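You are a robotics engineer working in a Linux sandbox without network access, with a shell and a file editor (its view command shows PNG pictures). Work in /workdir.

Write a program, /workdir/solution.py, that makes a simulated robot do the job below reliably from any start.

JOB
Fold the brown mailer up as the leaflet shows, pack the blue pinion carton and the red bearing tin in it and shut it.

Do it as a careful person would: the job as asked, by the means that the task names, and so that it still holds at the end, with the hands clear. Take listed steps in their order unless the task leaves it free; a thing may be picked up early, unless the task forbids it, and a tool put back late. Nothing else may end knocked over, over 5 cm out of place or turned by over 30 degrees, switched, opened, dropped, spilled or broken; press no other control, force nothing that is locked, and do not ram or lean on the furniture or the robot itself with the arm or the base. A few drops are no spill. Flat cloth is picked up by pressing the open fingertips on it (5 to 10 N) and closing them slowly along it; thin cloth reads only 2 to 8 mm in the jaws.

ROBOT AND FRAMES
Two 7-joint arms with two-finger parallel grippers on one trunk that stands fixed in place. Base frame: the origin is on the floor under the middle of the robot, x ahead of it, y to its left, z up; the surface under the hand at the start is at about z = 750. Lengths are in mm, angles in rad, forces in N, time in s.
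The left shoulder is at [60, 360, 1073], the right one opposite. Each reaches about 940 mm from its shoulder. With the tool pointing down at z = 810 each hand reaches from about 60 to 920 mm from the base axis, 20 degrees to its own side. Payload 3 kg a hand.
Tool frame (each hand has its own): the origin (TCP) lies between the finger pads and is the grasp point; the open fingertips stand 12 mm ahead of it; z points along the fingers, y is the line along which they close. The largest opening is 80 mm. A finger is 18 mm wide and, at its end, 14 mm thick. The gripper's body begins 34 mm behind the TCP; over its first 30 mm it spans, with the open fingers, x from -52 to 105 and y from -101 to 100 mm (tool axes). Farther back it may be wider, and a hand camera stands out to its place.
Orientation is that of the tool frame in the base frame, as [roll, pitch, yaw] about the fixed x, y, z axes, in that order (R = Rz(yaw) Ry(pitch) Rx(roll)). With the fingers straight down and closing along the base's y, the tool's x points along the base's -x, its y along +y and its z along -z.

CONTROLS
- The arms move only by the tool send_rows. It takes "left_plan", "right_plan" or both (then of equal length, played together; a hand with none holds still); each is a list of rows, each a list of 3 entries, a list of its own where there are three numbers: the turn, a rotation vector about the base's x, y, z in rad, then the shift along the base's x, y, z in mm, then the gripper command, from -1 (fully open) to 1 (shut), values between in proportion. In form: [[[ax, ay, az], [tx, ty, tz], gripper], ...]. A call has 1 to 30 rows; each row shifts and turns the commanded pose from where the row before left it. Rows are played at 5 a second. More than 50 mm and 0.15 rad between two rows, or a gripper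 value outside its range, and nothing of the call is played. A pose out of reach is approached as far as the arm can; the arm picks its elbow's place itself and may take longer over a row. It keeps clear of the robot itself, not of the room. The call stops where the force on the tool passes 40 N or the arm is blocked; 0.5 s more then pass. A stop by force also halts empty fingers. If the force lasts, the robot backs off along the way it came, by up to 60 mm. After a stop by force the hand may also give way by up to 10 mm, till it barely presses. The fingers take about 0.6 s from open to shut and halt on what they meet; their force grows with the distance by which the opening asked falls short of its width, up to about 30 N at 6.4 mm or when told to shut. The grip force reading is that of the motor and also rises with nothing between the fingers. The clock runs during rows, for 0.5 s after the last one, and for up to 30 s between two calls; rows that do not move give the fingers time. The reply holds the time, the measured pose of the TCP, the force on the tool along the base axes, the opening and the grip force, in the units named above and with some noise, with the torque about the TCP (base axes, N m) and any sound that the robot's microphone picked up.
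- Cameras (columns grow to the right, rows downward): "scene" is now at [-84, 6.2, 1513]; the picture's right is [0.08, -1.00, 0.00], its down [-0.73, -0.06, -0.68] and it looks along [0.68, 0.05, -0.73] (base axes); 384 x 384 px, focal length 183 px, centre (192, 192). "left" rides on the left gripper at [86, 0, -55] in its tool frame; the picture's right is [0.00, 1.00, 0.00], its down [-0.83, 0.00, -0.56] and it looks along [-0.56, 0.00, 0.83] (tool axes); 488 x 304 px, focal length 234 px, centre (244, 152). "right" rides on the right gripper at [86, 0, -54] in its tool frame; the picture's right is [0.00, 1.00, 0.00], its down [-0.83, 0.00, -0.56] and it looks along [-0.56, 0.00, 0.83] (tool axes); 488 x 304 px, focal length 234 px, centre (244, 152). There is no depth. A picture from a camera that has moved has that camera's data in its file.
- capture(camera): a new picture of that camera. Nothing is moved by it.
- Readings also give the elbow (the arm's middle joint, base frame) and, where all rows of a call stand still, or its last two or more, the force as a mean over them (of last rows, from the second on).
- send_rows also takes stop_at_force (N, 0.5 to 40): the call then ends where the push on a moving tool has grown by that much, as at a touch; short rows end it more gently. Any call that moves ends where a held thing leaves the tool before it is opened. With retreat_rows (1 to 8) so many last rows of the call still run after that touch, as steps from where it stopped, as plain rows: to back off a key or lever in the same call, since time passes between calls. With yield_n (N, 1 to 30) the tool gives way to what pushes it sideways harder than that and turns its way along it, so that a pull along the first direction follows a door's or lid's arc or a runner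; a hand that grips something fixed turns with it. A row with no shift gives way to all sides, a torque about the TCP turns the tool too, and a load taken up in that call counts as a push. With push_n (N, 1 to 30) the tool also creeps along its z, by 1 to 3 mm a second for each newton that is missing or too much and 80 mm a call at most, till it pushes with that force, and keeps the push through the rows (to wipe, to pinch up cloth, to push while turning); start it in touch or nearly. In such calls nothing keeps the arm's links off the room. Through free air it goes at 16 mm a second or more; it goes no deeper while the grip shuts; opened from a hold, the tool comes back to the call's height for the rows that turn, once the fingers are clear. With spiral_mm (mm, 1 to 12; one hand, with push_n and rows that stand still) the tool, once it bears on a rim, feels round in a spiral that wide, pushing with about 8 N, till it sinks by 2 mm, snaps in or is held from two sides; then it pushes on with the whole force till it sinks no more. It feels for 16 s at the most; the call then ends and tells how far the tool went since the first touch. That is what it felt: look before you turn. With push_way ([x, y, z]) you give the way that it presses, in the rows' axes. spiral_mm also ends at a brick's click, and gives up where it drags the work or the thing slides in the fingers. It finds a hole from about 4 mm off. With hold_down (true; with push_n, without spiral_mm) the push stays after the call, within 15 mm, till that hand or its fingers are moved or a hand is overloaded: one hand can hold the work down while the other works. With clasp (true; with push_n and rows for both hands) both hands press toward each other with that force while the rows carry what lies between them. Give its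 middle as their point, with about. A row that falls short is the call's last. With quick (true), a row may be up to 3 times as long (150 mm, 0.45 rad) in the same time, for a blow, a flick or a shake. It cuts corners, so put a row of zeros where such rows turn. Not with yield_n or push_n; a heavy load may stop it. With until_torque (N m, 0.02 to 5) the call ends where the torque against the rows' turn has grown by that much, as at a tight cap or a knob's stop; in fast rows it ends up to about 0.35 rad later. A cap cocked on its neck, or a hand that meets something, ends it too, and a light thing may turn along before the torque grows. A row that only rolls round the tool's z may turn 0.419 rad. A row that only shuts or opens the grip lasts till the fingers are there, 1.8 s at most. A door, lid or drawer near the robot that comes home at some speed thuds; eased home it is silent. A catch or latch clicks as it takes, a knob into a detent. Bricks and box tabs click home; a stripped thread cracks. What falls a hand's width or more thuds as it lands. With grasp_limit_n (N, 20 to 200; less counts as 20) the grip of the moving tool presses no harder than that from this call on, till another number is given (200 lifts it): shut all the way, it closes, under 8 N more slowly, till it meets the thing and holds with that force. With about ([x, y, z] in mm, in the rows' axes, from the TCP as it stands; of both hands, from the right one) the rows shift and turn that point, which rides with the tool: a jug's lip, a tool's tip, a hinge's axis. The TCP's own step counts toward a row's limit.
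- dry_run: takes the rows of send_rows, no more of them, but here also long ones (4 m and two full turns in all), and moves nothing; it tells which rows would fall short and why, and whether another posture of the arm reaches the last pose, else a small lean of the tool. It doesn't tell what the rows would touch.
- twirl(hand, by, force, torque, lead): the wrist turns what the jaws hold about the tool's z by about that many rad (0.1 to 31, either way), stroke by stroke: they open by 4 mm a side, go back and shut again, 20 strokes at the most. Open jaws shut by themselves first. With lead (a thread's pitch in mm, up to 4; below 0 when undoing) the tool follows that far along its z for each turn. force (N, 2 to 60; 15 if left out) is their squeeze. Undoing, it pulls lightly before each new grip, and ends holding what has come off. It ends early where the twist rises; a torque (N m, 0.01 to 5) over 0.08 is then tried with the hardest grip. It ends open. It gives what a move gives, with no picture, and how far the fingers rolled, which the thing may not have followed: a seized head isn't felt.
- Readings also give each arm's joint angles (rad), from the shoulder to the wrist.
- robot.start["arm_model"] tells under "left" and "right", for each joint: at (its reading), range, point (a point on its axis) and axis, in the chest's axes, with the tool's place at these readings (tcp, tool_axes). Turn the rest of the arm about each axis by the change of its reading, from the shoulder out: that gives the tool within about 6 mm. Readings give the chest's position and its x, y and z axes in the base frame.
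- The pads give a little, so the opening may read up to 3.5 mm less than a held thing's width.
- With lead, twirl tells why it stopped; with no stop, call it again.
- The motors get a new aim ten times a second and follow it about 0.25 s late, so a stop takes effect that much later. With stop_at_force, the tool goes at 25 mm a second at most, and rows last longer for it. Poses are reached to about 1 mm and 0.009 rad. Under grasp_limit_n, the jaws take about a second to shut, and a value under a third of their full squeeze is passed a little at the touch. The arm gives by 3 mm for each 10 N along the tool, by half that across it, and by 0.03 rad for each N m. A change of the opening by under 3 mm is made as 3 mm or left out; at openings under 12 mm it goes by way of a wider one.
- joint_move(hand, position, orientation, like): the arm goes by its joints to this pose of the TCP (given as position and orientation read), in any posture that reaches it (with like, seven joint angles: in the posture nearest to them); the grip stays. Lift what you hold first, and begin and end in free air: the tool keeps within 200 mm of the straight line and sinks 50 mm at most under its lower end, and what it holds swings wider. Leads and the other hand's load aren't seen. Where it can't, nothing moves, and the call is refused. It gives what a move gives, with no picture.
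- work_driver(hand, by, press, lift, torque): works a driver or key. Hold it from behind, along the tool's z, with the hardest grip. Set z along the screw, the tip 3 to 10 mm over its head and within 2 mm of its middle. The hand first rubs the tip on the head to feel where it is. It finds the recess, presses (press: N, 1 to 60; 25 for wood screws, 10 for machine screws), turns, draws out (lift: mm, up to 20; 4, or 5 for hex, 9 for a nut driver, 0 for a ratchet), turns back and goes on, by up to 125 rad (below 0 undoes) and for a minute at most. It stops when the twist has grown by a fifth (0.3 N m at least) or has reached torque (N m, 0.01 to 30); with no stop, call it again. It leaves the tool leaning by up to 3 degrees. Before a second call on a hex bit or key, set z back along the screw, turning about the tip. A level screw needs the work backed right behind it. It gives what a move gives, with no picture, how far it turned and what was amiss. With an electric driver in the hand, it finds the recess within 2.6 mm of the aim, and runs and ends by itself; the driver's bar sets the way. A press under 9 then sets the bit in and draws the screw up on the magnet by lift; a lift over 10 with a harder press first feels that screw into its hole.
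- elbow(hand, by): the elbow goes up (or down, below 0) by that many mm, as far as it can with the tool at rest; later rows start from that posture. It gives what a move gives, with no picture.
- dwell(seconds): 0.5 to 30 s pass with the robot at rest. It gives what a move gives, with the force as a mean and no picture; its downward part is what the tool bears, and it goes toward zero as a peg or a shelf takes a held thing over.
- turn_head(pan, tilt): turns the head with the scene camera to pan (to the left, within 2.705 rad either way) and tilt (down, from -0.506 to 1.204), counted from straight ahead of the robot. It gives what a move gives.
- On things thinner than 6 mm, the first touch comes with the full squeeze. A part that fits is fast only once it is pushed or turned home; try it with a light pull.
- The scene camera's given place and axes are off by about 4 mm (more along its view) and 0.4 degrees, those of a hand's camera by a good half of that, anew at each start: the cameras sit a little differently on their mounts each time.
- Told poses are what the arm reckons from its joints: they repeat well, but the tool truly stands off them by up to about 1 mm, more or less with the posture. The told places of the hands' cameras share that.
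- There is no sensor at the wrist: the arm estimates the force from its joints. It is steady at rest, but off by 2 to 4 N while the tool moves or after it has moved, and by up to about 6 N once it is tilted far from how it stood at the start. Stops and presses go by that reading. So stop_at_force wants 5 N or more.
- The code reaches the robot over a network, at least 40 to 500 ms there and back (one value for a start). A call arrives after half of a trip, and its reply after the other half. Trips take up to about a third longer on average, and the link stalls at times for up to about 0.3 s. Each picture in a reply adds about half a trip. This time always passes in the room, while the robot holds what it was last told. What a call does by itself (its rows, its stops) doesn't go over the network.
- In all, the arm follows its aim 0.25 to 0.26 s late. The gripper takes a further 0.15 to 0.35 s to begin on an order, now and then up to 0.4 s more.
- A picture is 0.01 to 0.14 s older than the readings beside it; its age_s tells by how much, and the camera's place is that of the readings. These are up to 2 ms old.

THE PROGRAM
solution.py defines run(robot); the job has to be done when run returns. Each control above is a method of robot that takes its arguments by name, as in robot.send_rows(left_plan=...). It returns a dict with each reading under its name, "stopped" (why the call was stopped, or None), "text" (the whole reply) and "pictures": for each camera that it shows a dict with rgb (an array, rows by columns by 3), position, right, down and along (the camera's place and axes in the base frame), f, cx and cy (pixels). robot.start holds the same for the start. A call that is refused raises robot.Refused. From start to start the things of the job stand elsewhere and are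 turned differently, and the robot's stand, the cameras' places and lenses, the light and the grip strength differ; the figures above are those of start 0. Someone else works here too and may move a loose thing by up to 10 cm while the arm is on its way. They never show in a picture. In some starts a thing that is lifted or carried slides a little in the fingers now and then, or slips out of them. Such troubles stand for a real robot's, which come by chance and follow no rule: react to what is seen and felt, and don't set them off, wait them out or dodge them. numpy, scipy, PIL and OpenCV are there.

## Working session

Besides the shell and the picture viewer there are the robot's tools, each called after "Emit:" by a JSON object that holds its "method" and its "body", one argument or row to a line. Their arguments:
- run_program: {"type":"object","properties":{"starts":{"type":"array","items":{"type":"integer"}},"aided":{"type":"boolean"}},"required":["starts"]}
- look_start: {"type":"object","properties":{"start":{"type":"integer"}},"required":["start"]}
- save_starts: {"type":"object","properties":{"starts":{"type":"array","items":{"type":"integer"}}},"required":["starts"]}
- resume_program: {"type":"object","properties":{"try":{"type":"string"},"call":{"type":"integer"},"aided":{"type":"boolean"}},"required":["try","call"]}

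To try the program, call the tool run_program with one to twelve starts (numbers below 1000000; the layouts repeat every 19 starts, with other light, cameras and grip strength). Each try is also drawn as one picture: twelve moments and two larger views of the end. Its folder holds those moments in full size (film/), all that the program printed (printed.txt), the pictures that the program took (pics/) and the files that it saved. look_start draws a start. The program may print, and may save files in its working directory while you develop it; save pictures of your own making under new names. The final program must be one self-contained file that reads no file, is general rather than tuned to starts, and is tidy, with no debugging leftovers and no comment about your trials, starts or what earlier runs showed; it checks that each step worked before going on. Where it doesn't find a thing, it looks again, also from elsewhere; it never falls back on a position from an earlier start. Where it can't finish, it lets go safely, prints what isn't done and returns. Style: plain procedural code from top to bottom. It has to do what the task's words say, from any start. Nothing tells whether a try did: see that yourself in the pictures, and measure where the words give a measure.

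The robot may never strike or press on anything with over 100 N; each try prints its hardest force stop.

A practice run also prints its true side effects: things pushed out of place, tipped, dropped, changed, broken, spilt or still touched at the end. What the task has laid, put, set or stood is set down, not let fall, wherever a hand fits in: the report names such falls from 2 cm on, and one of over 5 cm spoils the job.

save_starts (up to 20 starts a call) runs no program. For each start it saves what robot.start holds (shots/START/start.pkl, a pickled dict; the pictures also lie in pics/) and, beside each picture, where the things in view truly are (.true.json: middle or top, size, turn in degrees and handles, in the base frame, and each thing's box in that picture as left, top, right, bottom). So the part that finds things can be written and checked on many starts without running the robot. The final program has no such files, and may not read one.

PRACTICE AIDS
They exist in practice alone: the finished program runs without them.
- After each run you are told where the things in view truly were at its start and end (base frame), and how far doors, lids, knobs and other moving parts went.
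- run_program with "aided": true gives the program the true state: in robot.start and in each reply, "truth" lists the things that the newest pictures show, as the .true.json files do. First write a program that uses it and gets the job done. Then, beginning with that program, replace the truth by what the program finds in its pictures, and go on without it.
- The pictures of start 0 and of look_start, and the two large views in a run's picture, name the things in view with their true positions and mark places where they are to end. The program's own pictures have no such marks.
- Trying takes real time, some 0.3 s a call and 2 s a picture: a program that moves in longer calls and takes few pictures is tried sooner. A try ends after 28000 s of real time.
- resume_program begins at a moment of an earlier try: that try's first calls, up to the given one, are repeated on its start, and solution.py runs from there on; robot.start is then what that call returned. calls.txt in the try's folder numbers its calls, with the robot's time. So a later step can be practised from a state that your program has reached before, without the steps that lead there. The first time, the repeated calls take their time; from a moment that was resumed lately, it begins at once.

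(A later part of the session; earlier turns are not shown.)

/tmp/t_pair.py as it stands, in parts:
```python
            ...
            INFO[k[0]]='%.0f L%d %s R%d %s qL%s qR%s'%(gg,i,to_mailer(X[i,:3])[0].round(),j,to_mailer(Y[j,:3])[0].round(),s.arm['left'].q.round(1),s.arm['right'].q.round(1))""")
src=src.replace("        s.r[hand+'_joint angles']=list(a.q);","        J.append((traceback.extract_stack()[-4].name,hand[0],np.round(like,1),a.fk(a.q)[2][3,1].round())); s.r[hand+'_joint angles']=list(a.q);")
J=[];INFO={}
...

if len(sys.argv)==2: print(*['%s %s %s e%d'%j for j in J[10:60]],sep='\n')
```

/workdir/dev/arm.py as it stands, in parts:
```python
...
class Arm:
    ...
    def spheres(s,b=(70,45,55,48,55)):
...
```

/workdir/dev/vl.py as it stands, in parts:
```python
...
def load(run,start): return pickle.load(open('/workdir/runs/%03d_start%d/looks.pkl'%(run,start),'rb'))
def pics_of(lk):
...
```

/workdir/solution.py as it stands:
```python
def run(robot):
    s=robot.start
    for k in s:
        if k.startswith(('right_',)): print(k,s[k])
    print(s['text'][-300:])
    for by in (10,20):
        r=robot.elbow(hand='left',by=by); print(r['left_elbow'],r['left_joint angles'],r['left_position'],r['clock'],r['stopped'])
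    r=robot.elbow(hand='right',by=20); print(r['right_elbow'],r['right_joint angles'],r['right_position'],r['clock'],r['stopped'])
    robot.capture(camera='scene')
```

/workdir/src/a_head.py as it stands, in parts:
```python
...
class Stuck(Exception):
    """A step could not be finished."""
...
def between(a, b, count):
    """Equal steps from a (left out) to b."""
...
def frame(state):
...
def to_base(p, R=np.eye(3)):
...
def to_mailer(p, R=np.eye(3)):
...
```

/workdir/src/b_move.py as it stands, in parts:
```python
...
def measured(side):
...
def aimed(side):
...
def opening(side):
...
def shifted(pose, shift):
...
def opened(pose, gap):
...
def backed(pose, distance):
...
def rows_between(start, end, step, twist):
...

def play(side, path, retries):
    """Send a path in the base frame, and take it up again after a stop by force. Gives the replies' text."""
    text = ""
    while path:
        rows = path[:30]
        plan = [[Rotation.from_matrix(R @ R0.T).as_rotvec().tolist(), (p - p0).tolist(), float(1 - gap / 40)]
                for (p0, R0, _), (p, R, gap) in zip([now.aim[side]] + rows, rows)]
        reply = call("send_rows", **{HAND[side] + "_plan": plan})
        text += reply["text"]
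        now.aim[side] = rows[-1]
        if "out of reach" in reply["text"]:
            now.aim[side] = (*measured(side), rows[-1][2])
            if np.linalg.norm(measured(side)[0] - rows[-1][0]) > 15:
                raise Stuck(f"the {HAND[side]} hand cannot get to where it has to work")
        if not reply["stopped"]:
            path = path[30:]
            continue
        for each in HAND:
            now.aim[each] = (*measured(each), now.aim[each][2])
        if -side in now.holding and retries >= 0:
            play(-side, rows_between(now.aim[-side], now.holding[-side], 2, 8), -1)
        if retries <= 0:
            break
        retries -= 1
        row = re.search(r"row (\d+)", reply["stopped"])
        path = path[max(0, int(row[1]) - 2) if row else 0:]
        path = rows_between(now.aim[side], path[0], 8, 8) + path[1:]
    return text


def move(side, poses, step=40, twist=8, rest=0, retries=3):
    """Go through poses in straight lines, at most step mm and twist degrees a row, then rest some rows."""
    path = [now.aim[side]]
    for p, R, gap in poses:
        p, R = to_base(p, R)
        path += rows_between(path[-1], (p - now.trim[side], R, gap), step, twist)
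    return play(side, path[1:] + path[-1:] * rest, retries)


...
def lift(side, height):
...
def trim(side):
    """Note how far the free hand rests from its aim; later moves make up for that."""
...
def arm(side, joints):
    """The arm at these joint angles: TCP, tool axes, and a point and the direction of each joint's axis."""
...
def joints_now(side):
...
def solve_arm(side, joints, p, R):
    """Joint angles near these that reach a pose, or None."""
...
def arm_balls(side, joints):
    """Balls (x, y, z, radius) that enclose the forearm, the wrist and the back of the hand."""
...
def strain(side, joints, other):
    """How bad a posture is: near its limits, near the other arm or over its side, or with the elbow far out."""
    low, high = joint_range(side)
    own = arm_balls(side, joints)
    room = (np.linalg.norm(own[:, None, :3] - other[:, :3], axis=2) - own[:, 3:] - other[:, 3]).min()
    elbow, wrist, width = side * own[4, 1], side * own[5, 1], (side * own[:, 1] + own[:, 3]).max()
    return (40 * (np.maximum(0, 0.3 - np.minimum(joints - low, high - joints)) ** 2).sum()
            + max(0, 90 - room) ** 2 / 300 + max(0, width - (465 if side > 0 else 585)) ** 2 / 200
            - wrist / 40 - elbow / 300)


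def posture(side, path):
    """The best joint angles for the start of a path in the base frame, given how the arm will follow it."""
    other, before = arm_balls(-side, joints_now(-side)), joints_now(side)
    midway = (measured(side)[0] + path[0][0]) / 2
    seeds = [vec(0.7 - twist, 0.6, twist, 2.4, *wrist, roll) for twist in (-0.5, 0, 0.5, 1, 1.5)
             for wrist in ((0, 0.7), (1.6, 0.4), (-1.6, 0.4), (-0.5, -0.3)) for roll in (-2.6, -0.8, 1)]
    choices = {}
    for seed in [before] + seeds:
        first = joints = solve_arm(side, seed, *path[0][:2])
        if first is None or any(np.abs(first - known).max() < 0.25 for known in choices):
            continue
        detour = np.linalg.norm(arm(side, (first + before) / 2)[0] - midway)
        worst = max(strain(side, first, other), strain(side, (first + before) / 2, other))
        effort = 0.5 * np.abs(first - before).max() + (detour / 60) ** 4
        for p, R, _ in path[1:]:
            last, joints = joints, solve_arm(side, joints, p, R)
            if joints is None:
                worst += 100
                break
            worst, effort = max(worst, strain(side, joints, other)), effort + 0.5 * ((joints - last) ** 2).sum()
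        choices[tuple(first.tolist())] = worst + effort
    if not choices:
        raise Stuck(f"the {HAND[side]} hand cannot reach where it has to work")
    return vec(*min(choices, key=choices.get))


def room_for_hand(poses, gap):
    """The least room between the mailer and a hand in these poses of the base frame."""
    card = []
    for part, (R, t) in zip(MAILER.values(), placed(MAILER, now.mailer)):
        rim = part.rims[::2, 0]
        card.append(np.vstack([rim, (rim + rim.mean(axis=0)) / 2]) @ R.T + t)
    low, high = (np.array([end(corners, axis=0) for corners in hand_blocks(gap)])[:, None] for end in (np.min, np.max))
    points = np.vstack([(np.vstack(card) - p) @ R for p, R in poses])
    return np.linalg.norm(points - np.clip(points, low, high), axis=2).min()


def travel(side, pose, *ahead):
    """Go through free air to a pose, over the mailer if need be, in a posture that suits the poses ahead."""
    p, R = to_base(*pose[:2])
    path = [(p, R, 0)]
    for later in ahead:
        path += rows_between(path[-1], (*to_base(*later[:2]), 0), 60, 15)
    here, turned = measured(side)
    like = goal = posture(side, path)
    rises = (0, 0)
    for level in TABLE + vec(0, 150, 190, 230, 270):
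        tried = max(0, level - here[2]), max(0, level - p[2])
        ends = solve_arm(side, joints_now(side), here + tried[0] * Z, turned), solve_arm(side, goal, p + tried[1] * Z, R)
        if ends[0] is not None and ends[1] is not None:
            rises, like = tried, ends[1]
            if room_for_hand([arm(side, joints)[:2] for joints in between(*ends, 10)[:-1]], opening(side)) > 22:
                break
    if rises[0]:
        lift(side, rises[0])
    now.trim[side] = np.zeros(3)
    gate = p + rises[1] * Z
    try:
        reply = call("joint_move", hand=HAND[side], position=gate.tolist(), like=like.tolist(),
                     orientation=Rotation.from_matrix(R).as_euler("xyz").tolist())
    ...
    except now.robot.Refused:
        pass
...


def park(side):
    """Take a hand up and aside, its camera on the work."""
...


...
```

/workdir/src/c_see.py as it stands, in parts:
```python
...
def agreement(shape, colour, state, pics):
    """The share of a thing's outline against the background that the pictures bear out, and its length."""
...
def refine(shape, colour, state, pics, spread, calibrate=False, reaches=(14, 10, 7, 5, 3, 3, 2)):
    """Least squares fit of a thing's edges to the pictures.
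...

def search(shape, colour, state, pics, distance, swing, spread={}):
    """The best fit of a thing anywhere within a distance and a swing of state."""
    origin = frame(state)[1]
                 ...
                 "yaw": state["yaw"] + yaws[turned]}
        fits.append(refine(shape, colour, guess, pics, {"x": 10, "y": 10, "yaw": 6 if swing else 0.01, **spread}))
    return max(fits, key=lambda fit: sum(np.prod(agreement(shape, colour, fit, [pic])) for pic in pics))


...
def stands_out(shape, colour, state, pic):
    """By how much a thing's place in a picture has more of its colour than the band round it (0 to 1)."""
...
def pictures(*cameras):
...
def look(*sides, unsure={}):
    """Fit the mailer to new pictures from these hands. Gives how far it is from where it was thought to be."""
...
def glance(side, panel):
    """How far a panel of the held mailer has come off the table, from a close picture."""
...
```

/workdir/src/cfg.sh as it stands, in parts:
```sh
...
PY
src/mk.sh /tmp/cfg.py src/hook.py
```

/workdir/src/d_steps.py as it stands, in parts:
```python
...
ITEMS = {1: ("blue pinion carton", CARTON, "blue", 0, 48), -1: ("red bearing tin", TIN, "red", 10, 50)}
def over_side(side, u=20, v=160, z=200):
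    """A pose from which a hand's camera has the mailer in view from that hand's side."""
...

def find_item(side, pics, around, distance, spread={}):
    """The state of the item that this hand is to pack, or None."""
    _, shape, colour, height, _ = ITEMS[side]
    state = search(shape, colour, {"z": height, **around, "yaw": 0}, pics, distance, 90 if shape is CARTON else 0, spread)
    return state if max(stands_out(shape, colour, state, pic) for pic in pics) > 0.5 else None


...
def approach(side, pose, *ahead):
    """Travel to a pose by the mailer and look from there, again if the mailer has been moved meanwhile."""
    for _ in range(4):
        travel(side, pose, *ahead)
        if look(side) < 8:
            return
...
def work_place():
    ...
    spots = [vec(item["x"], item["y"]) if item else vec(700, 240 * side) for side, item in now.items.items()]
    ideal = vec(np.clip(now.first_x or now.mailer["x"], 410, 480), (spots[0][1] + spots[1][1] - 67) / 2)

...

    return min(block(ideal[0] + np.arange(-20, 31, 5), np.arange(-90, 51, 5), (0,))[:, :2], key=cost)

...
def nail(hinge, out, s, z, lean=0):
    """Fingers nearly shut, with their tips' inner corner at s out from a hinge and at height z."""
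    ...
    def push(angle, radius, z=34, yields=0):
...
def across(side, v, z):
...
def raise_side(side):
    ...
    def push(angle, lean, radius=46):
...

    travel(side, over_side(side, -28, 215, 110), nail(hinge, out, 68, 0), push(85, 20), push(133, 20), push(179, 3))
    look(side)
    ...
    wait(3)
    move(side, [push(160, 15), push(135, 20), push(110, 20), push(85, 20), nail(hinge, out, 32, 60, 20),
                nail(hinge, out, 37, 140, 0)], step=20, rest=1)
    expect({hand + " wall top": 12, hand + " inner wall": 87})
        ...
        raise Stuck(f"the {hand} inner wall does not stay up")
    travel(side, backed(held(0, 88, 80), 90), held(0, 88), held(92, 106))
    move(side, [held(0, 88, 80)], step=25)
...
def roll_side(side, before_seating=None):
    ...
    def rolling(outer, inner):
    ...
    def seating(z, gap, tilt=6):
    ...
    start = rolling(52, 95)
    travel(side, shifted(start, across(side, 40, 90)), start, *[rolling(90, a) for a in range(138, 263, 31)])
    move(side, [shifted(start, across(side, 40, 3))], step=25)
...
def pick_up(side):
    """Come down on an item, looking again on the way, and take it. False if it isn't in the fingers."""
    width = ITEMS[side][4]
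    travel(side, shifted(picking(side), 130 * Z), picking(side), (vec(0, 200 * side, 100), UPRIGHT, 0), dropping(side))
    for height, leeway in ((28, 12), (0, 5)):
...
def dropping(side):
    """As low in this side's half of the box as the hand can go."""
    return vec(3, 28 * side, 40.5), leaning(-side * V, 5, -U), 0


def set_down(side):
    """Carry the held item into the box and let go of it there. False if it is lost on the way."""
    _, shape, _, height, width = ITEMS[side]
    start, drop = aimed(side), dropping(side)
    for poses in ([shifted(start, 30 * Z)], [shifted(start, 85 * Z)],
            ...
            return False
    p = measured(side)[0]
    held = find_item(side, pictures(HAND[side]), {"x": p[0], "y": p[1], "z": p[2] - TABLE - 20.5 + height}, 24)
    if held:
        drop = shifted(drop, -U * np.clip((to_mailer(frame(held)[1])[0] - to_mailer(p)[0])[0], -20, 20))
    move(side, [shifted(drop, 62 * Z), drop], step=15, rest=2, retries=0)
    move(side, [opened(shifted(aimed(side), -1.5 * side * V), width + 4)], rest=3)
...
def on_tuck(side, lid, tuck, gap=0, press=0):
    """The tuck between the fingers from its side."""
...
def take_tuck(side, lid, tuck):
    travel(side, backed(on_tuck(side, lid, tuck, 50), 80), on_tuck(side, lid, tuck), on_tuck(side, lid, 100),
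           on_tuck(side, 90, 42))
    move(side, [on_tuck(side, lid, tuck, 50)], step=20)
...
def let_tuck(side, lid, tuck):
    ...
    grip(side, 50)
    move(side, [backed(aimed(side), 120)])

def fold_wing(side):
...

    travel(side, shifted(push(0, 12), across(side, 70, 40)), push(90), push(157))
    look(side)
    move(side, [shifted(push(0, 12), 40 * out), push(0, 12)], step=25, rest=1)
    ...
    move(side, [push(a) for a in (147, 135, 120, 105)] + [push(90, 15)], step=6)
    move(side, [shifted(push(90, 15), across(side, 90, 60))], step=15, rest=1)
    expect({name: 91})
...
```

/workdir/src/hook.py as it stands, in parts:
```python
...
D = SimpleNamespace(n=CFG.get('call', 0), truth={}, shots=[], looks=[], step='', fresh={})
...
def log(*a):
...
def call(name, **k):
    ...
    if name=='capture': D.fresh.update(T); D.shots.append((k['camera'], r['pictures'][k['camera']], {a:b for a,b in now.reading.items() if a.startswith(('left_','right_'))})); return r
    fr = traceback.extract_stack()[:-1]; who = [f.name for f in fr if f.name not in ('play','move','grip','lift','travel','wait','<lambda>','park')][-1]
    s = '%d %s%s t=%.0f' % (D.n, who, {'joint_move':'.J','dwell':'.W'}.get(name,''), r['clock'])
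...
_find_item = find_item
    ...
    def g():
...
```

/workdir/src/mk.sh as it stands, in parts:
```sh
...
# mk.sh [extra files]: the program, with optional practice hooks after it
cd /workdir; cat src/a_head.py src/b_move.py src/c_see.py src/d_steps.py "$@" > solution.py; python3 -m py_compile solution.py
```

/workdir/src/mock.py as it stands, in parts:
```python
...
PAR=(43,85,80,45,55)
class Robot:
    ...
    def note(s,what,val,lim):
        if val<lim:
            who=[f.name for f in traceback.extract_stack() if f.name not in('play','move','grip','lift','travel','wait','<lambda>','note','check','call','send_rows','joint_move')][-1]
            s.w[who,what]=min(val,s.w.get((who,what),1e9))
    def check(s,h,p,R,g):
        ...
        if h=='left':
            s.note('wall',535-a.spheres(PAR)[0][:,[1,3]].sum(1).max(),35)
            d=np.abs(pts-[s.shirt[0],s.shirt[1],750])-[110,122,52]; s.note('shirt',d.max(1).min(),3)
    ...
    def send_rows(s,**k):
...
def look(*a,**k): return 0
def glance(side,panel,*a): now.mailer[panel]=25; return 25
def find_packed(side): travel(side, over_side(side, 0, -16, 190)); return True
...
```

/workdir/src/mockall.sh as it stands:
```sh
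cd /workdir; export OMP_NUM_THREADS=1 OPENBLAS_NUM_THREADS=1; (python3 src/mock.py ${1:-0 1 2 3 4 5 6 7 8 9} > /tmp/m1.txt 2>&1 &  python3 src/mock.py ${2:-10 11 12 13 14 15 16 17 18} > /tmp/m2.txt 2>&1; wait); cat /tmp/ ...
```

```bash
cd /workdir; python3 - <<'PY'
s=open('src/b_move.py').read()
a=s.index('def posture('); b=s.index('def room_for_hand')
s=s[:a]+'''def postures(side, path):
    """Joint angles for the start of a path in the base frame, the best first, given how the arm will follow it."""
    other, before = arm_balls(-side, joints_now(-side)), joints_now(side)
    midway = (measured(side)[0] + path[0][0]) / 2
    seeds = [vec(0.7 - twist, 0.6, twist, 2.4, *wrist, roll) for twist in (-0.5, 0, 0.5, 1, 1.5)
             for wrist in ((0, 0.7), (1.6, 0.4), (-1.6, 0.4), (-0.5, -0.3)) for roll in (-2.6, -0.8, 1)]
    choices = {}
    for seed in [before] + seeds:
        first = joints = solve_arm(side, seed, *path[0][:2])
        if first is None or any(np.abs(first - known).max() < 0.25 for known in choices):
            continue
        detour = np.linalg.norm(arm(side, (first + before) / 2)[0] - midway)
        worst = max(strain(side, first, other), strain(side, (first + before) / 2, other))
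        effort = 0.5 * np.abs(first - before).max() + (detour / 60) ** 4
        for p, R, _ in path[1:]:
            last, joints = joints, solve_arm(side, joints, p, R)
            if joints is None:
                worst += 100
                break
            worst, effort = max(worst, strain(side, joints, other)), effort + 0.5 * ((joints - last) ** 2).sum()
        choices[tuple(first.tolist())] = worst + effort
    return np.array(sorted(choices, key=choices.get))


'''+s[b:]
a=s.index('def travel('); b=s.index('def park(')
s=s[:a]+'''def swing(side, goal, p, R):
    """Take the arm by its joints to a posture, passing over the mailer if need be. False if the robot can't."""
    here, turned = measured(side)
    like, rises = goal, (0, 0)
    for level in TABLE + vec(0, 150, 190, 230, 270):
        tried = max(0, level - here[2]), max(0, level - p[2])
        ends = solve_arm(side, joints_now(side), here + tried[0] * Z, turned), solve_arm(side, goal, p + tried[1] * Z, R)
        if ends[0] is not None and ends[1] is not None:
            like, rises = ends[1], tried
            if room_for_hand([arm(side, joints)[:2] for joints in between(*ends, 10)[:-1]], opening(side)) > 22:
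                break
    if rises[0]:
        lift(side, rises[0])
    gate = p + rises[1] * Z
    try:
        reply = call("joint_move", hand=HAND[side], position=gate.tolist(), like=like.tolist(),
                     orientation=Rotation.from_matrix(R).as_euler("xyz").tolist())
    except now.robot.Refused:
        return False
    now.trim[side] = np.zeros(3)
    now.aim[side] = gate, R, now.aim[side][2]
    if reply["stopped"]:
        take_up(side)
    return not reply["stopped"]


def travel(side, pose, *ahead):
    """Go through free air to a pose, in a posture that suits the poses ahead."""
    p, R = to_base(*pose[:2])
    path = [(p, R, 0)]
    for later in ahead:
        path += rows_between(path[-1], (*to_base(*later[:2]), 0), 60, 15)
    for _ in range(2):
        if any(swing(side, goal, p, R) for goal in postures(side, path)[:4]):
            break
        move(side, [shifted(aimed(side), vec(30, 30 * side, 60))])
    else:
        raise Stuck(f"the {HAND[side]} arm finds no way to where it has to work")
    if now.aim[side][2] != pose[2] or now.aim[side][0][2] > p[2]:
        move(side, [opened(aimed(side), pose[2]), pose])


'''+s[b:]
a=s.index('def play('); b=s.index('def move(')
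s=s[:a]+'''def take_up(side):
    """After a stop both hands aim at where they are; let the other one press again if it was holding."""
    for each in HAND:
        now.aim[each] = (*measured(each), now.aim[each][2])
    if -side in now.holding:
        rows = rows_between(now.aim[-side], now.holding[-side], 2, 8)[:30]
        now.aim[-side] = (*measured(-side), rows[-1][2]) if send(-side, rows)["stopped"] else rows[-1]


def send(side, rows):
    plan = [[Rotation.from_matrix(R @ R0.T).as_rotvec().tolist(), (p - p0).tolist(), float(1 - gap / 40)]
            for (p0, R0, _), (p, R, gap) in zip([now.aim[side]] + rows, rows)]
    reply = call("send_rows", **{HAND[side] + "_plan": plan})
    now.aim[side] = rows[-1]
    return reply


def play(side, path, retries):
    """Send a path in the base frame, and go on with it after a stop, so many times. Gives the replies' text."""
    text, stops = "", 0
    while path:
        reply = send(side, path[:30])
        text += reply["text"]
        if reply["stopped"]:
            take_up(side)
            stops += 1
            if stops > retries:
                break
            row = re.search(r"row (\\d+)", reply["stopped"])
            path = path[max(0, int(row[1]) - 2) if row else 0:]
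            path = rows_between(now.aim[side], path[0], 8, 8) + path[1:]
            continue
        if "out of reach" in reply["text"]:
            now.aim[side] = (*measured(side), now.aim[side][2])
            if np.linalg.norm(measured(side)[0] - path[:30][-1][0]) > 15:
                break
        path = path[30:]
    if path and retries > 1 and np.linalg.norm(measured(side)[0] - path[-1][0]) > 15:
        raise Stuck(f"the {HAND[side]} hand cannot get to where it has to work")
    return text


'''+s[b:]
s=s.replace('''    return (40 * (np.maximum(0, 0.3 - np.minimum(joints - low, high - joints)) ** 2).sum()
            + max(0, 90 - room) ** 2 / 300 + max(0, width - (465 if side > 0 else 585)) ** 2 / 200''','''    return (60 * (np.maximum(0, 0.35 - np.minimum(joints - low, high - joints)) ** 2).sum()
            + max(0, 90 - room) ** 2 / 300 + max(0, width - (450 if side > 0 else 585)) ** 2 / 80''')
open('src/b_move.py','w').write(s)

s=open('src/d_steps.py').read()
s=s.replace('''    """Travel to a pose by the mailer and look from there, again if the mailer has been moved meanwhile."""''','''    """Travel to a pose by the mailer; again if the other hand's camera shows that it has been moved meanwhile."""''').replace("        if look(side) < 8:","        if look(-side) < 8:")
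s=s.replace("    return state if max(stands_out(shape, colour, state, pic) for pic in pics) > 0.5 else None","""    seen = any(stands_out(shape, colour, state, pic) > 0.35 and agreement(shape, colour, state, [pic])[0] > 0.6
               for pic in pics)
    return state if seen else None""")
s=s.replace("def find_item(side, pics, around, distance, spread={}):","def find_item(side, pics, around, distance):").replace("90 if shape is CARTON else 0, spread)","90 if shape is CARTON else 0)")
s=s.replace('''    p = measured(side)[0]
    held = find_item(side, pictures(HAND[side]), {"x": p[0], "y": p[1], "z": p[2] - TABLE - 20.5 + height}, 24)
    if held:
        drop = shifted(drop, -U * np.clip((to_mailer(frame(held)[1])[0] - to_mailer(p)[0])[0], -20, 20))
''','''    drop = shifted(drop, -slipped(side) * U)
''').replace("    _, shape, _, height, width = ITEMS[side]\n    start, drop","    width = ITEMS[side][4]\n    start, drop")
s=s.replace('''def set_down(side):''','''def slipped(side):
    """How far towards the lid the item sits off the middle of the fingers that hold it over the box."""
    _, shape, colour, height, _ = ITEMS[side]
    pic, = pictures(HAND[side])
    p, R = measured(side)
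    fits = []
    for shift in range(-16, 17, 8):
        x, y, z = p + R @ vec(shift, 0, 20.5 - height)
        guess = {"x": x, "y": y, "z": z - TABLE, "yaw": now.mailer["yaw"]}
        fits.append(refine(shape, colour, guess, [pic], {"x": 5, "y": 2, "z": 4}))
    best = max(fits, key=lambda fit: stands_out(shape, colour, fit, pic))
    return -(frame(best)[1] - p) @ R[:, 0] if stands_out(shape, colour, best, pic) > 0.5 else 0


def set_down(side):''')
s=s.replace("np.clip(now.first_x or now.mailer[\"x\"], 410, 480)","np.clip(now.first_x or now.mailer[\"x\"], 468, 500)").replace("np.arange(-20, 31, 5), np.arange(-90, 51, 5)","np.arange(-10, 21, 5), np.arange(-90, 51, 5)")
s=s.replace("return vec(3, 28 * side, 40.5)","return vec(4, 28 * side, 40.5)")
# fuller look-ahead
s=s.replace('''    travel(side, over_side(side, -28, 215, 110), nail(hinge, out, 68, 0), push(85, 20), push(133, 20), push(179, 3))''','''    back = [push(160, 15), push(135, 20), push(110, 20), push(85, 20), nail(hinge, out, 32, 60, 20), nail(hinge, out, 37, 140)]
    travel(side, over_side(side, -28, 215, 110), nail(hinge, out, 68, 0), push(38, 20), push(133, 20), push(179, 3), *back)''')
s=s.replace('''    move(side, [push(160, 15), push(135, 20), push(110, 20), push(85, 20), nail(hinge, out, 32, 60, 20),
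                nail(hinge, out, 37, 140, 0)], step=20, rest=1)''','''    move(side, back, step=20, rest=1)''')
s=s.replace("held(0, 88), held(92, 106))","held(0, 88), held(92, 106), backed(held(58, 100), 60))")
s=s.replace("*[rolling(90, a) for a in range(138, 263, 31)])","*[rolling(90, a) for a in range(138, 263, 31)],\n           seating(100, 0))")
s=s.replace("           on_tuck(side, 90, 42))","           on_tuck(side, 90, 42), backed(on_tuck(side, 90, 42), 90))").replace("move(side, [backed(aimed(side), 120)])","move(side, [backed(aimed(side), 90)])")
s=s.replace("push(90), push(157))\n","push(90), push(157), shifted(push(90), across(side, 70, 60)))\n").replace("[shifted(push(90, 15), across(side, 90, 60))]","[shifted(push(90, 15), across(side, 70, 60))]")
open('src/d_steps.py','w').write(s)
s=open('src/c_see.py').read()
s=s.replace("def search(shape, colour, state, pics, distance, swing, spread={}):","def search(shape, colour, state, pics, distance, swing):").replace(", **spread}))","}))")
open('src/c_see.py','w').write(s)
s=open('src/hook.py').read()
s=s.replace("def find_item(side, pics, around, distance, spread={}):\n    s = _find_item(side, pics, around, distance, spread)","""_slipped = slipped
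def slipped(side):
    D.fresh = {}; D.shots = []; d = _slipped(side); t = D.fresh.get(ITEMS[side][0])
    log(D.n, 'SLIPPED %.1f' % d, t and ((vec(*t['centre'])-measured(side)[0]) @ measured(side)[1], t['tilt']))
    D.looks.append(dict(n=D.n, who='held', side=side, shots=D.shots, true=t, before=dict(now.mailer), mount=dict(now.mount), grey=dict(now.grey)))
    return d
def find_item(side, pics, around, distance):
    s = _find_item(side, pics, around, distance)""")
s=s.replace("('play','move','grip','lift','travel','wait','<lambda>','park')","('play','send','take_up','swing','<genexpr>','move','grip','lift','travel','wait','<lambda>','park')")
open('src/hook.py','w').write(s)
s=open('src/mock.py').read()
s=s.replace("def glance(side,panel,*a)","def slipped(side): return 0\ndef stands_out(*a): return 1\ndef glance(side,panel,*a)").replace("not in('play',","not in('play','send','swing','<genexpr>',")
s=s.replace("s.note('wall',535-a.spheres(PAR)[0][:,[1,3]].sum(1).max(),35)","s.note('wall',535-a.spheres(PAR)[0][:,[1,3]].sum(1).max(),55)")
open('src/mock.py','w').write(s)
PY
cat > /tmp/t_h.py <<'EOF'
import sys; sys.path.insert(0,'/workdir/dev')
from vl import *
for run,start in [tuple(map(int,a.split(':'))) for a in sys.argv[1:]]:
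    for lk in load(run,start):
        if lk['who']=='held' or lk['who']=='item' and lk['around'].get('z',0)>40:
            pics=pics_of(lk); g=slipped.__globals__; g['pictures']=lambda *a:pics; t=lk['true']; side=lk['side']
            print(start,side,'%.1f'%slipped(side),(vec(*t['centre'])-measured(side)[0])@measured(side)[1])
EOF
python3 /tmp/t_h.py 41:5 41:1 41:4; src/mockall.sh
```

```text
5 1 1.4 [ 0.1 -0.4 11.2]
5 -1 0.8 [ 0.1 -0.2 11.8]
1 1 0.0 [-1.4 -0.1 11.4]
1 -1 2.5 [ 0.   0.2 12.5]
4 1 1.1 [-1.4 -0.  11.4]
4 -1 -1.1 [ 0.1  0.3 17.5]
0 at 463 -60 fold_front:arms=24 park:arms=36 approach:rJdev=-92 hold_floor:rJdev=-75 raise_side:arms=33 roll_side:arms=29 fold_wing:rJdev=-88
1 at 500 10 hold_floor:arms=44 fold_front:arms=7 pry:arms=29 park:arms=23 roll_side:arms=39 fold_wing:rJdev=-90
2 at 500 -50 fold_front:arms=41 fold_wing:rJdev=-79
3 at 468 -45 fold_front:arms=18 pry:arms=44 fold_front:wall=11 park:lJdev=-89 park:arms=21 park:wall=4 pry:shirt=-2 raise_side:shirt=3 raise_side:arms=32 roll_side:arms=29 pick_up:shirt=-8 fold_wing:rJdev=-92
4 at 468 -35 fold_front:arms=37 pry:shirt=-2 raise_side:shirt=-5 roll_side:shirt=-1 raise_side:arms=33 roll_side:arms=31 pick_up:shirt=-8
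5 at 458 0 fold_front:arms=20 pry:arms=47 park:arms=20 raise_side:arms=39 roll_side:arms=34
6 at 500 -50 fold_front:arms=24 fold_back:wall=-3 fold_wing:rJdev=-89
7 at 458 -25 fold_front:arms=46 hold_floor:rJdev=-106 pry:shirt=-2 raise_side:shirt=-14 roll_side:shirt=-12 raise_side:arms=39 roll_side:arms=33 pick_up:shirt=0
8 at 500 -15 roll_side:arms=39 pick_up:shirt=-22 fold_wing:rJdev=-86
9 at 500 -50 fold_front:arms=25 approach:rJdev=-81 let_front:rj6=2 hold_floor:rJdev=-70 fold_wing:rJdev=-79
10 at 470 -15 fold_front:arms=31 approach:rJdev=-78 hold_floor:rJdev=-72 raise_side:arms=41 roll_side:arms=33
11 at 500 -40 roll_side:arms=40 fold_wing:rJdev=-87
12 at 468 -30 fold_front:arms=21 pry:arms=43 park:arms=17 hold_floor:rJdev=-114 pry:shirt=-2 raise_side:shirt=-2 roll_side:shirt=2 raise_side:arms=34 roll_side:arms=32 pick_up:shirt=-1
13 at 474 -50 hold_floor:rJdev=-148 pry:shirt=2 raise_side:arms=32 roll_side:arms=28 fold_wing:rJdev=-100
14 at 470 -55 fold_front:arms=35 approach:rJdev=-89 hold_floor:rJdev=-70 raise_side:arms=31 roll_side:arms=27 fold_wing:rJdev=-83
15 at 500 50 fold_front:arms=18 pry:arms=45 park:arms=38 fold_back:wall=38 raise_side:arms=44 roll_side:arms=42 pick_up:shirt=2 park:rJdev=-73 fold_wing:rJdev=-83 fold_wing:wall=26
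16 at 500 -40 hold_floor:arms=42 fold_front:arms=6 pry:arms=27 roll_side:arms=40 pick_up:shirt=-9 fold_wing:rJdev=-87
17 at 463 -60 hold_floor:rJdev=-71 fold_front:arms=30 park:arms=40 approach:rJdev=-94 raise_side:arms=33 roll_side:arms=29 fold_wing:rJdev=-88
18 at 468 -40 fold_front:arms=39 raise_side:arms=33 roll_side:arms=30 pick_up:shirt=-8 fold_wing:rJdev=-91
```

```bash
cd /workdir; export OMP_NUM_THREADS=1; sed -i 's/J\[10:60\]/J[int(os.environ.get("A",10)):int(os.environ.get("B",60))]/; s/extract_stack()\[-4\].name/extract_stack()[-6].name/' /tmp/t_pair.py; A=8 B=22 python3 /tmp/t_pair.py 3 | cut -c1-200 | tail -14; A=8 B=24 python3 /tmp/t_pair.py 6 | cut -c1-200 | tail -16
```

```text
park r [ 1.  -0.5 -0.8  2.6 -0.4  1.  -1.1] e-469
fold_front l [-0.3 -0.4  1.1  2.9  0.8  0.6  0. ] e262
hold_floor r [-0.   0.7  0.9  1.9 -0.3  1.  -2.1] e-306
fold_front l [ 0.5 -0.2  0.3  2.9  0.1  0.4  0.6] e325
park l [-0.6 -0.5  0.8  2.6  0.4  1.  -1.7] e263
park r [-1.9  0.6  2.1  2.5 -0.6  1.1 -0.9] e-523
park l [ 0.3 -0.3 -0.1  2.6 -0.1  0.9 -1.4] e378
approach r [-0.5  0.4  1.1  2.7 -0.4 -0.2 -0.6] e-367
fold_back l [-0.1  0.9  0.8  1.5 -0.6  1.1 -0.7] e315
hold_floor r [-0.8  0.6  1.4  2.5 -1.1  0.7  1.4] e-440
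fold_back l [ 0.4  0.9  0.3  1.2 -0.2  1.1 -0.9] e225
park r [-1.9  0.6  2.1  2.5 -0.6  1.1 -0.9] e-523
fold_back l [-0.1  0.   0.6  2.4 -0.   0.7 -1. ] e319
approach l [-0.7  0.5  1.4  2.6  0.8 -0.  -1.7] e391
park r [ 1.  -0.5 -0.8  2.6 -0.4  1.  -1.1] e-469
fold_front l [-0.3  0.2  0.9  2.5 -0.3  0.5  0.5] e332
hold_floor r [-0.4  0.8  1.   1.9 -0.4  1.1 -2. ] e-396
fold_front l [-0.5  0.4  1.2  2.4 -0.6  0.6  0.9] e363
park l [ 0.3 -0.3 -0.1  2.6 -0.1  0.9 -1.4] e378
park r [-1.9  0.6  2.1  2.5 -0.6  1.1 -0.9] e-523
park l [ 0.3 -0.3 -0.1  2.6 -0.1  0.9 -1.4] e378
approach r [-0.8  0.4  1.2  2.7 -0.2 -0.2 -0.7] e-417
fold_back l [ 0.   1.   0.8  1.3 -0.7  1.2 -0.8] e297
hold_floor r [-0.8  0.6  1.3  2.4 -1.1  0.8  1.4] e-444
fold_back l [ 0.4  1.1  0.3  0.9 -0.3  1.2 -0.9] e211
park r [-1.9  0.6  2.1  2.5 -0.6  1.1 -0.9] e-523
fold_back l [-0.2  0.1  0.7  2.3 -0.1  0.8 -1. ] e330
approach l [-0.6  0.4  1.3  2.6  0.7  0.1 -1.7] e380
fold_ears r [-1.3  0.5  1.6  2.4 -0.7  0.9 -0.8] e-485
fold_ear r [-1.6  0.5  1.7  2.8 -0.6  0.5  0.7] e-509
```

```bash
cd /workdir; cat > /tmp/probe.py <<'EOF'
def run(robot):
    print(robot.start['left_elbow'])
    for by in (5,10,30,60,-10):
        r=robot.elbow(hand='left',by=by); print(by,r['left_elbow'],r['left_joint angles'],r['left_position'],r['clock'],r['stopped'],[l for l in r['text'].split('\n') if not l.startswith(('left_','right_','chest','head','truth','clock'))])
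    for k in range(3):
        r=robot.send_rows(left_plan=[[[0,0,0],[0,0,0],0.7]]*15); print(r['left_elbow'],r['left_joint angles'])
EOF
cp /tmp/probe.py solution.py
```

```text
(no output)
```

Emit:
{"method": "resume_program", "body": {
  "try": "runs/041_start4",
  "call": 209,
  "aided": true
}}

```text
start 4: the program ran to its end; ended at 397 s after 8 calls; force stops 0; side effects: spares mailer front is still touched; picture: runs/044_start4/film.png
truly, at the start (base frame, mm): brown mailer middle [456.0, 66.0, 751.0], turned -81.0 degrees; blue pinion carton middle [540.0, 242.0, 759.0], turned 0.0 degrees; brown mailer inside top [460.0, 67.0, 753.0], turned -81.0 degrees; red bearing tin middle [564.0, -249.0, 758.0], turned -122.0 degrees; yellow club t-shirt middle [511.0, 412.0, 802.0], its own corners (two of the hem, then the upper outer ends) [[631.0, 433.0, 805.0], [628.0, 368.0, 800.0], [541.0, 341.0, 801.0], [545.0, 484.0, 803.0]], the middle of its top edge [636.0, 412.0, 799.0], 27% lying open; folded yellow club t-shirt middle [529.0, 411.0, 760.0], turned -91.0 degrees; brown mailer left lid wing middle [603.0, 184.0, 751.0], turned to 0.0 degrees (shut 90.0, open 0.0); brown mailer left back ear middle [521.0, 180.0, 751.0], turned to 0.0 degrees (shut 90.0, open 0.0); brown mailer left inner wall middle [429.0, 245.0, 751.0], turned to -0.0 degrees (shut 90.0, open 0.0); brown mailer left outer wall middle [439.0, 179.0, 751.0], turned to -0.0 degrees (shut 90.0, open 0.0); brown mailer lid middle [617.0, 90.0, 751.0], turned to -0.0 degrees (shut 90.0, open 0.0); brown mailer back wall middle [538.0, 78.0, 751.0], turned to -0.0 degrees (shut 90.0, open 0.0); brown mailer tuck flap middle [693.0, 102.0, 751.0], turned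 to -0.0 degrees (shut 90.0, open 0.0); brown mailer right inner wall middle [483.0, -113.0, 751.0], turned to -0.0 degrees (shut 90.0, open 0.0); brown mailer right wall top middle [478.0, -80.0, 751.0], turned to -0.0 degrees (shut 90.0, open 0.0); brown mailer left front ear middle [361.0, 155.0, 751.0], turned to -0.0 degrees (shut 90.0, open 0.0)
truly, at the end (base frame, mm): brown mailer middle [459.0, -40.0, 752.0], turned -89.0 degrees; brown mailer inside top [463.0, -40.0, 753.0], turned -89.0 degrees; brown mailer right front ear middle [429.0, -122.0, 782.0], turned to 86.8 degrees (shut 90.0, open 0.0); brown mailer front wall middle [406.0, -41.0, 782.0], turned to 86.4 degrees (shut 90.0, open 0.0); brown mailer left inner wall middle [458.0, 105.0, 786.0], turned to 88.9 degrees (shut 90.0, open 0.0); brown mailer left wall top middle [458.0, 107.0, 757.0], turned to 8.8 degrees (shut 90.0, open 0.0); brown mailer right outer wall middle [461.0, -154.0, 752.0], turned to 0.1 degrees (shut 90.0, open 0.0); brown mailer left outer wall middle [458.0, 74.0, 754.0], turned to 4.0 degrees (shut 90.0, open 0.0); brown mailer right back ear middle [507.0, -121.0, 788.0], turned to 87.2 degrees (shut 90.0, open 0.0); brown mailer left front ear middle [428.0, 40.0, 782.0], turned to 87.8 degrees (shut 90.0, open 0.0); brown mailer back wall middle [526.0, -40.0, 778.0], turned to 60.0 degrees (shut 90.0, open 0.0); brown mailer left back ear middle [505.0, 40.0, 788.0], turned to 89.4 degrees (shut 90.0, open 0.0); brown mailer left lid wing middle [589.0, 55.0, 815.0], turned to -1.4 degrees (shut 90.0, open 0.0); brown mailer right lid wing middle [591.0, -133.0, 815.0], turned to -1.4 degrees (shut 90.0, open 0.0); brown mailer lid middle [590.0, -39.0,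 815.0], turned to -47.2 degrees (shut 90.0, open 0.0); brown mailer tuck flap middle [661.0, -38.0, 841.0], turned to 21.5 degrees (shut 90.0, open 0.0)
truly, parts that move: brown mailer left lid wing turns from 90 (shut) to 0 (open) degrees: 0 at the start, -1.5 to 0 on the way, -1.4 at the end; brown mailer left back ear turns from 90 (shut) to 0 (open) degrees: 0 at the start, 0 to 89.4 on the way, 89.4 at the end; brown mailer left inner wall turns from 90 (shut) to 0 (open) degrees: -0 at the start, -0 to 89 on the way, 88.9 at the end; brown mailer left outer wall turns from 90 (shut) to 0 (open) degrees: -0 at the start, -0 to 4 on the way, 4 at the end; brown mailer lid turns from 90 (shut) to 0 (open) degrees: -0 at the start, -47.2 to -0 on the way, -47.2 at the end; brown mailer back wall turns from 90 (shut) to 0 (open) degrees: -0 at the start, -0 to 60 on the way, 60 at the end; brown mailer tuck flap turns from 90 (shut) to 0 (open) degrees: -0 at the start, -0 to 21.5 on the way, 21.5 at the end; brown mailer right inner wall turns from 90 (shut) to 0 (open) degrees: -0 at the start, -0 to -0 on the way, -0 at the end
[245.1, 437.0, 1331.2]
5 [245.1, 437.0, 1331.2] [-0.744, 0.485, 0.979, 2.698, -0.574, 0.11, -0.827] [425.6, 147.5, 818.7] 381.1 None ['stops so far: 1']
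10 [242.8, 429.0, 1335.0] [-0.721, 0.464, 0.976, 2.707, -0.468, 0.098, -0.908] [425.9, 147.5, 818.8] 382.1 None ['stops so far: 1']
30 [212.9, 345.1, 1360.9] [-0.305, 0.281, 0.822, 2.676, 0.756, 0.145, -1.824] [426.2, 147.5, 818.5] 384.3 None ['stops so far: 1']
60 [212.9, 345.1, 1360.9] [-0.304, 0.281, 0.82, 2.676, 0.752, 0.143, -1.82] [426.2, 148.0, 818.3] 385.2 None ['left hand out of reach, approached as far as the arm can: row 1', 'stops so far: 1']
-10 [221.9, 368.2, 1356.0] [-0.473, 0.328, 0.939, 2.705, 0.487, 0.101, -1.62] [426.4, 148.1, 818.4] 386.4 None ['stops so far: 1']
[221.9, 368.2, 1356.0] [-0.475, 0.33, 0.941, 2.705, 0.487, 0.101, -1.623]
[221.9, 368.2, 1356.0] [-0.475, 0.33, 0.941, 2.705, 0.487, 0.101, -1.623]
[221.9, 368.2, 1356.0] [-0.475, 0.33, 0.939, 2.705, 0.487, 0.101, -1.623]
```

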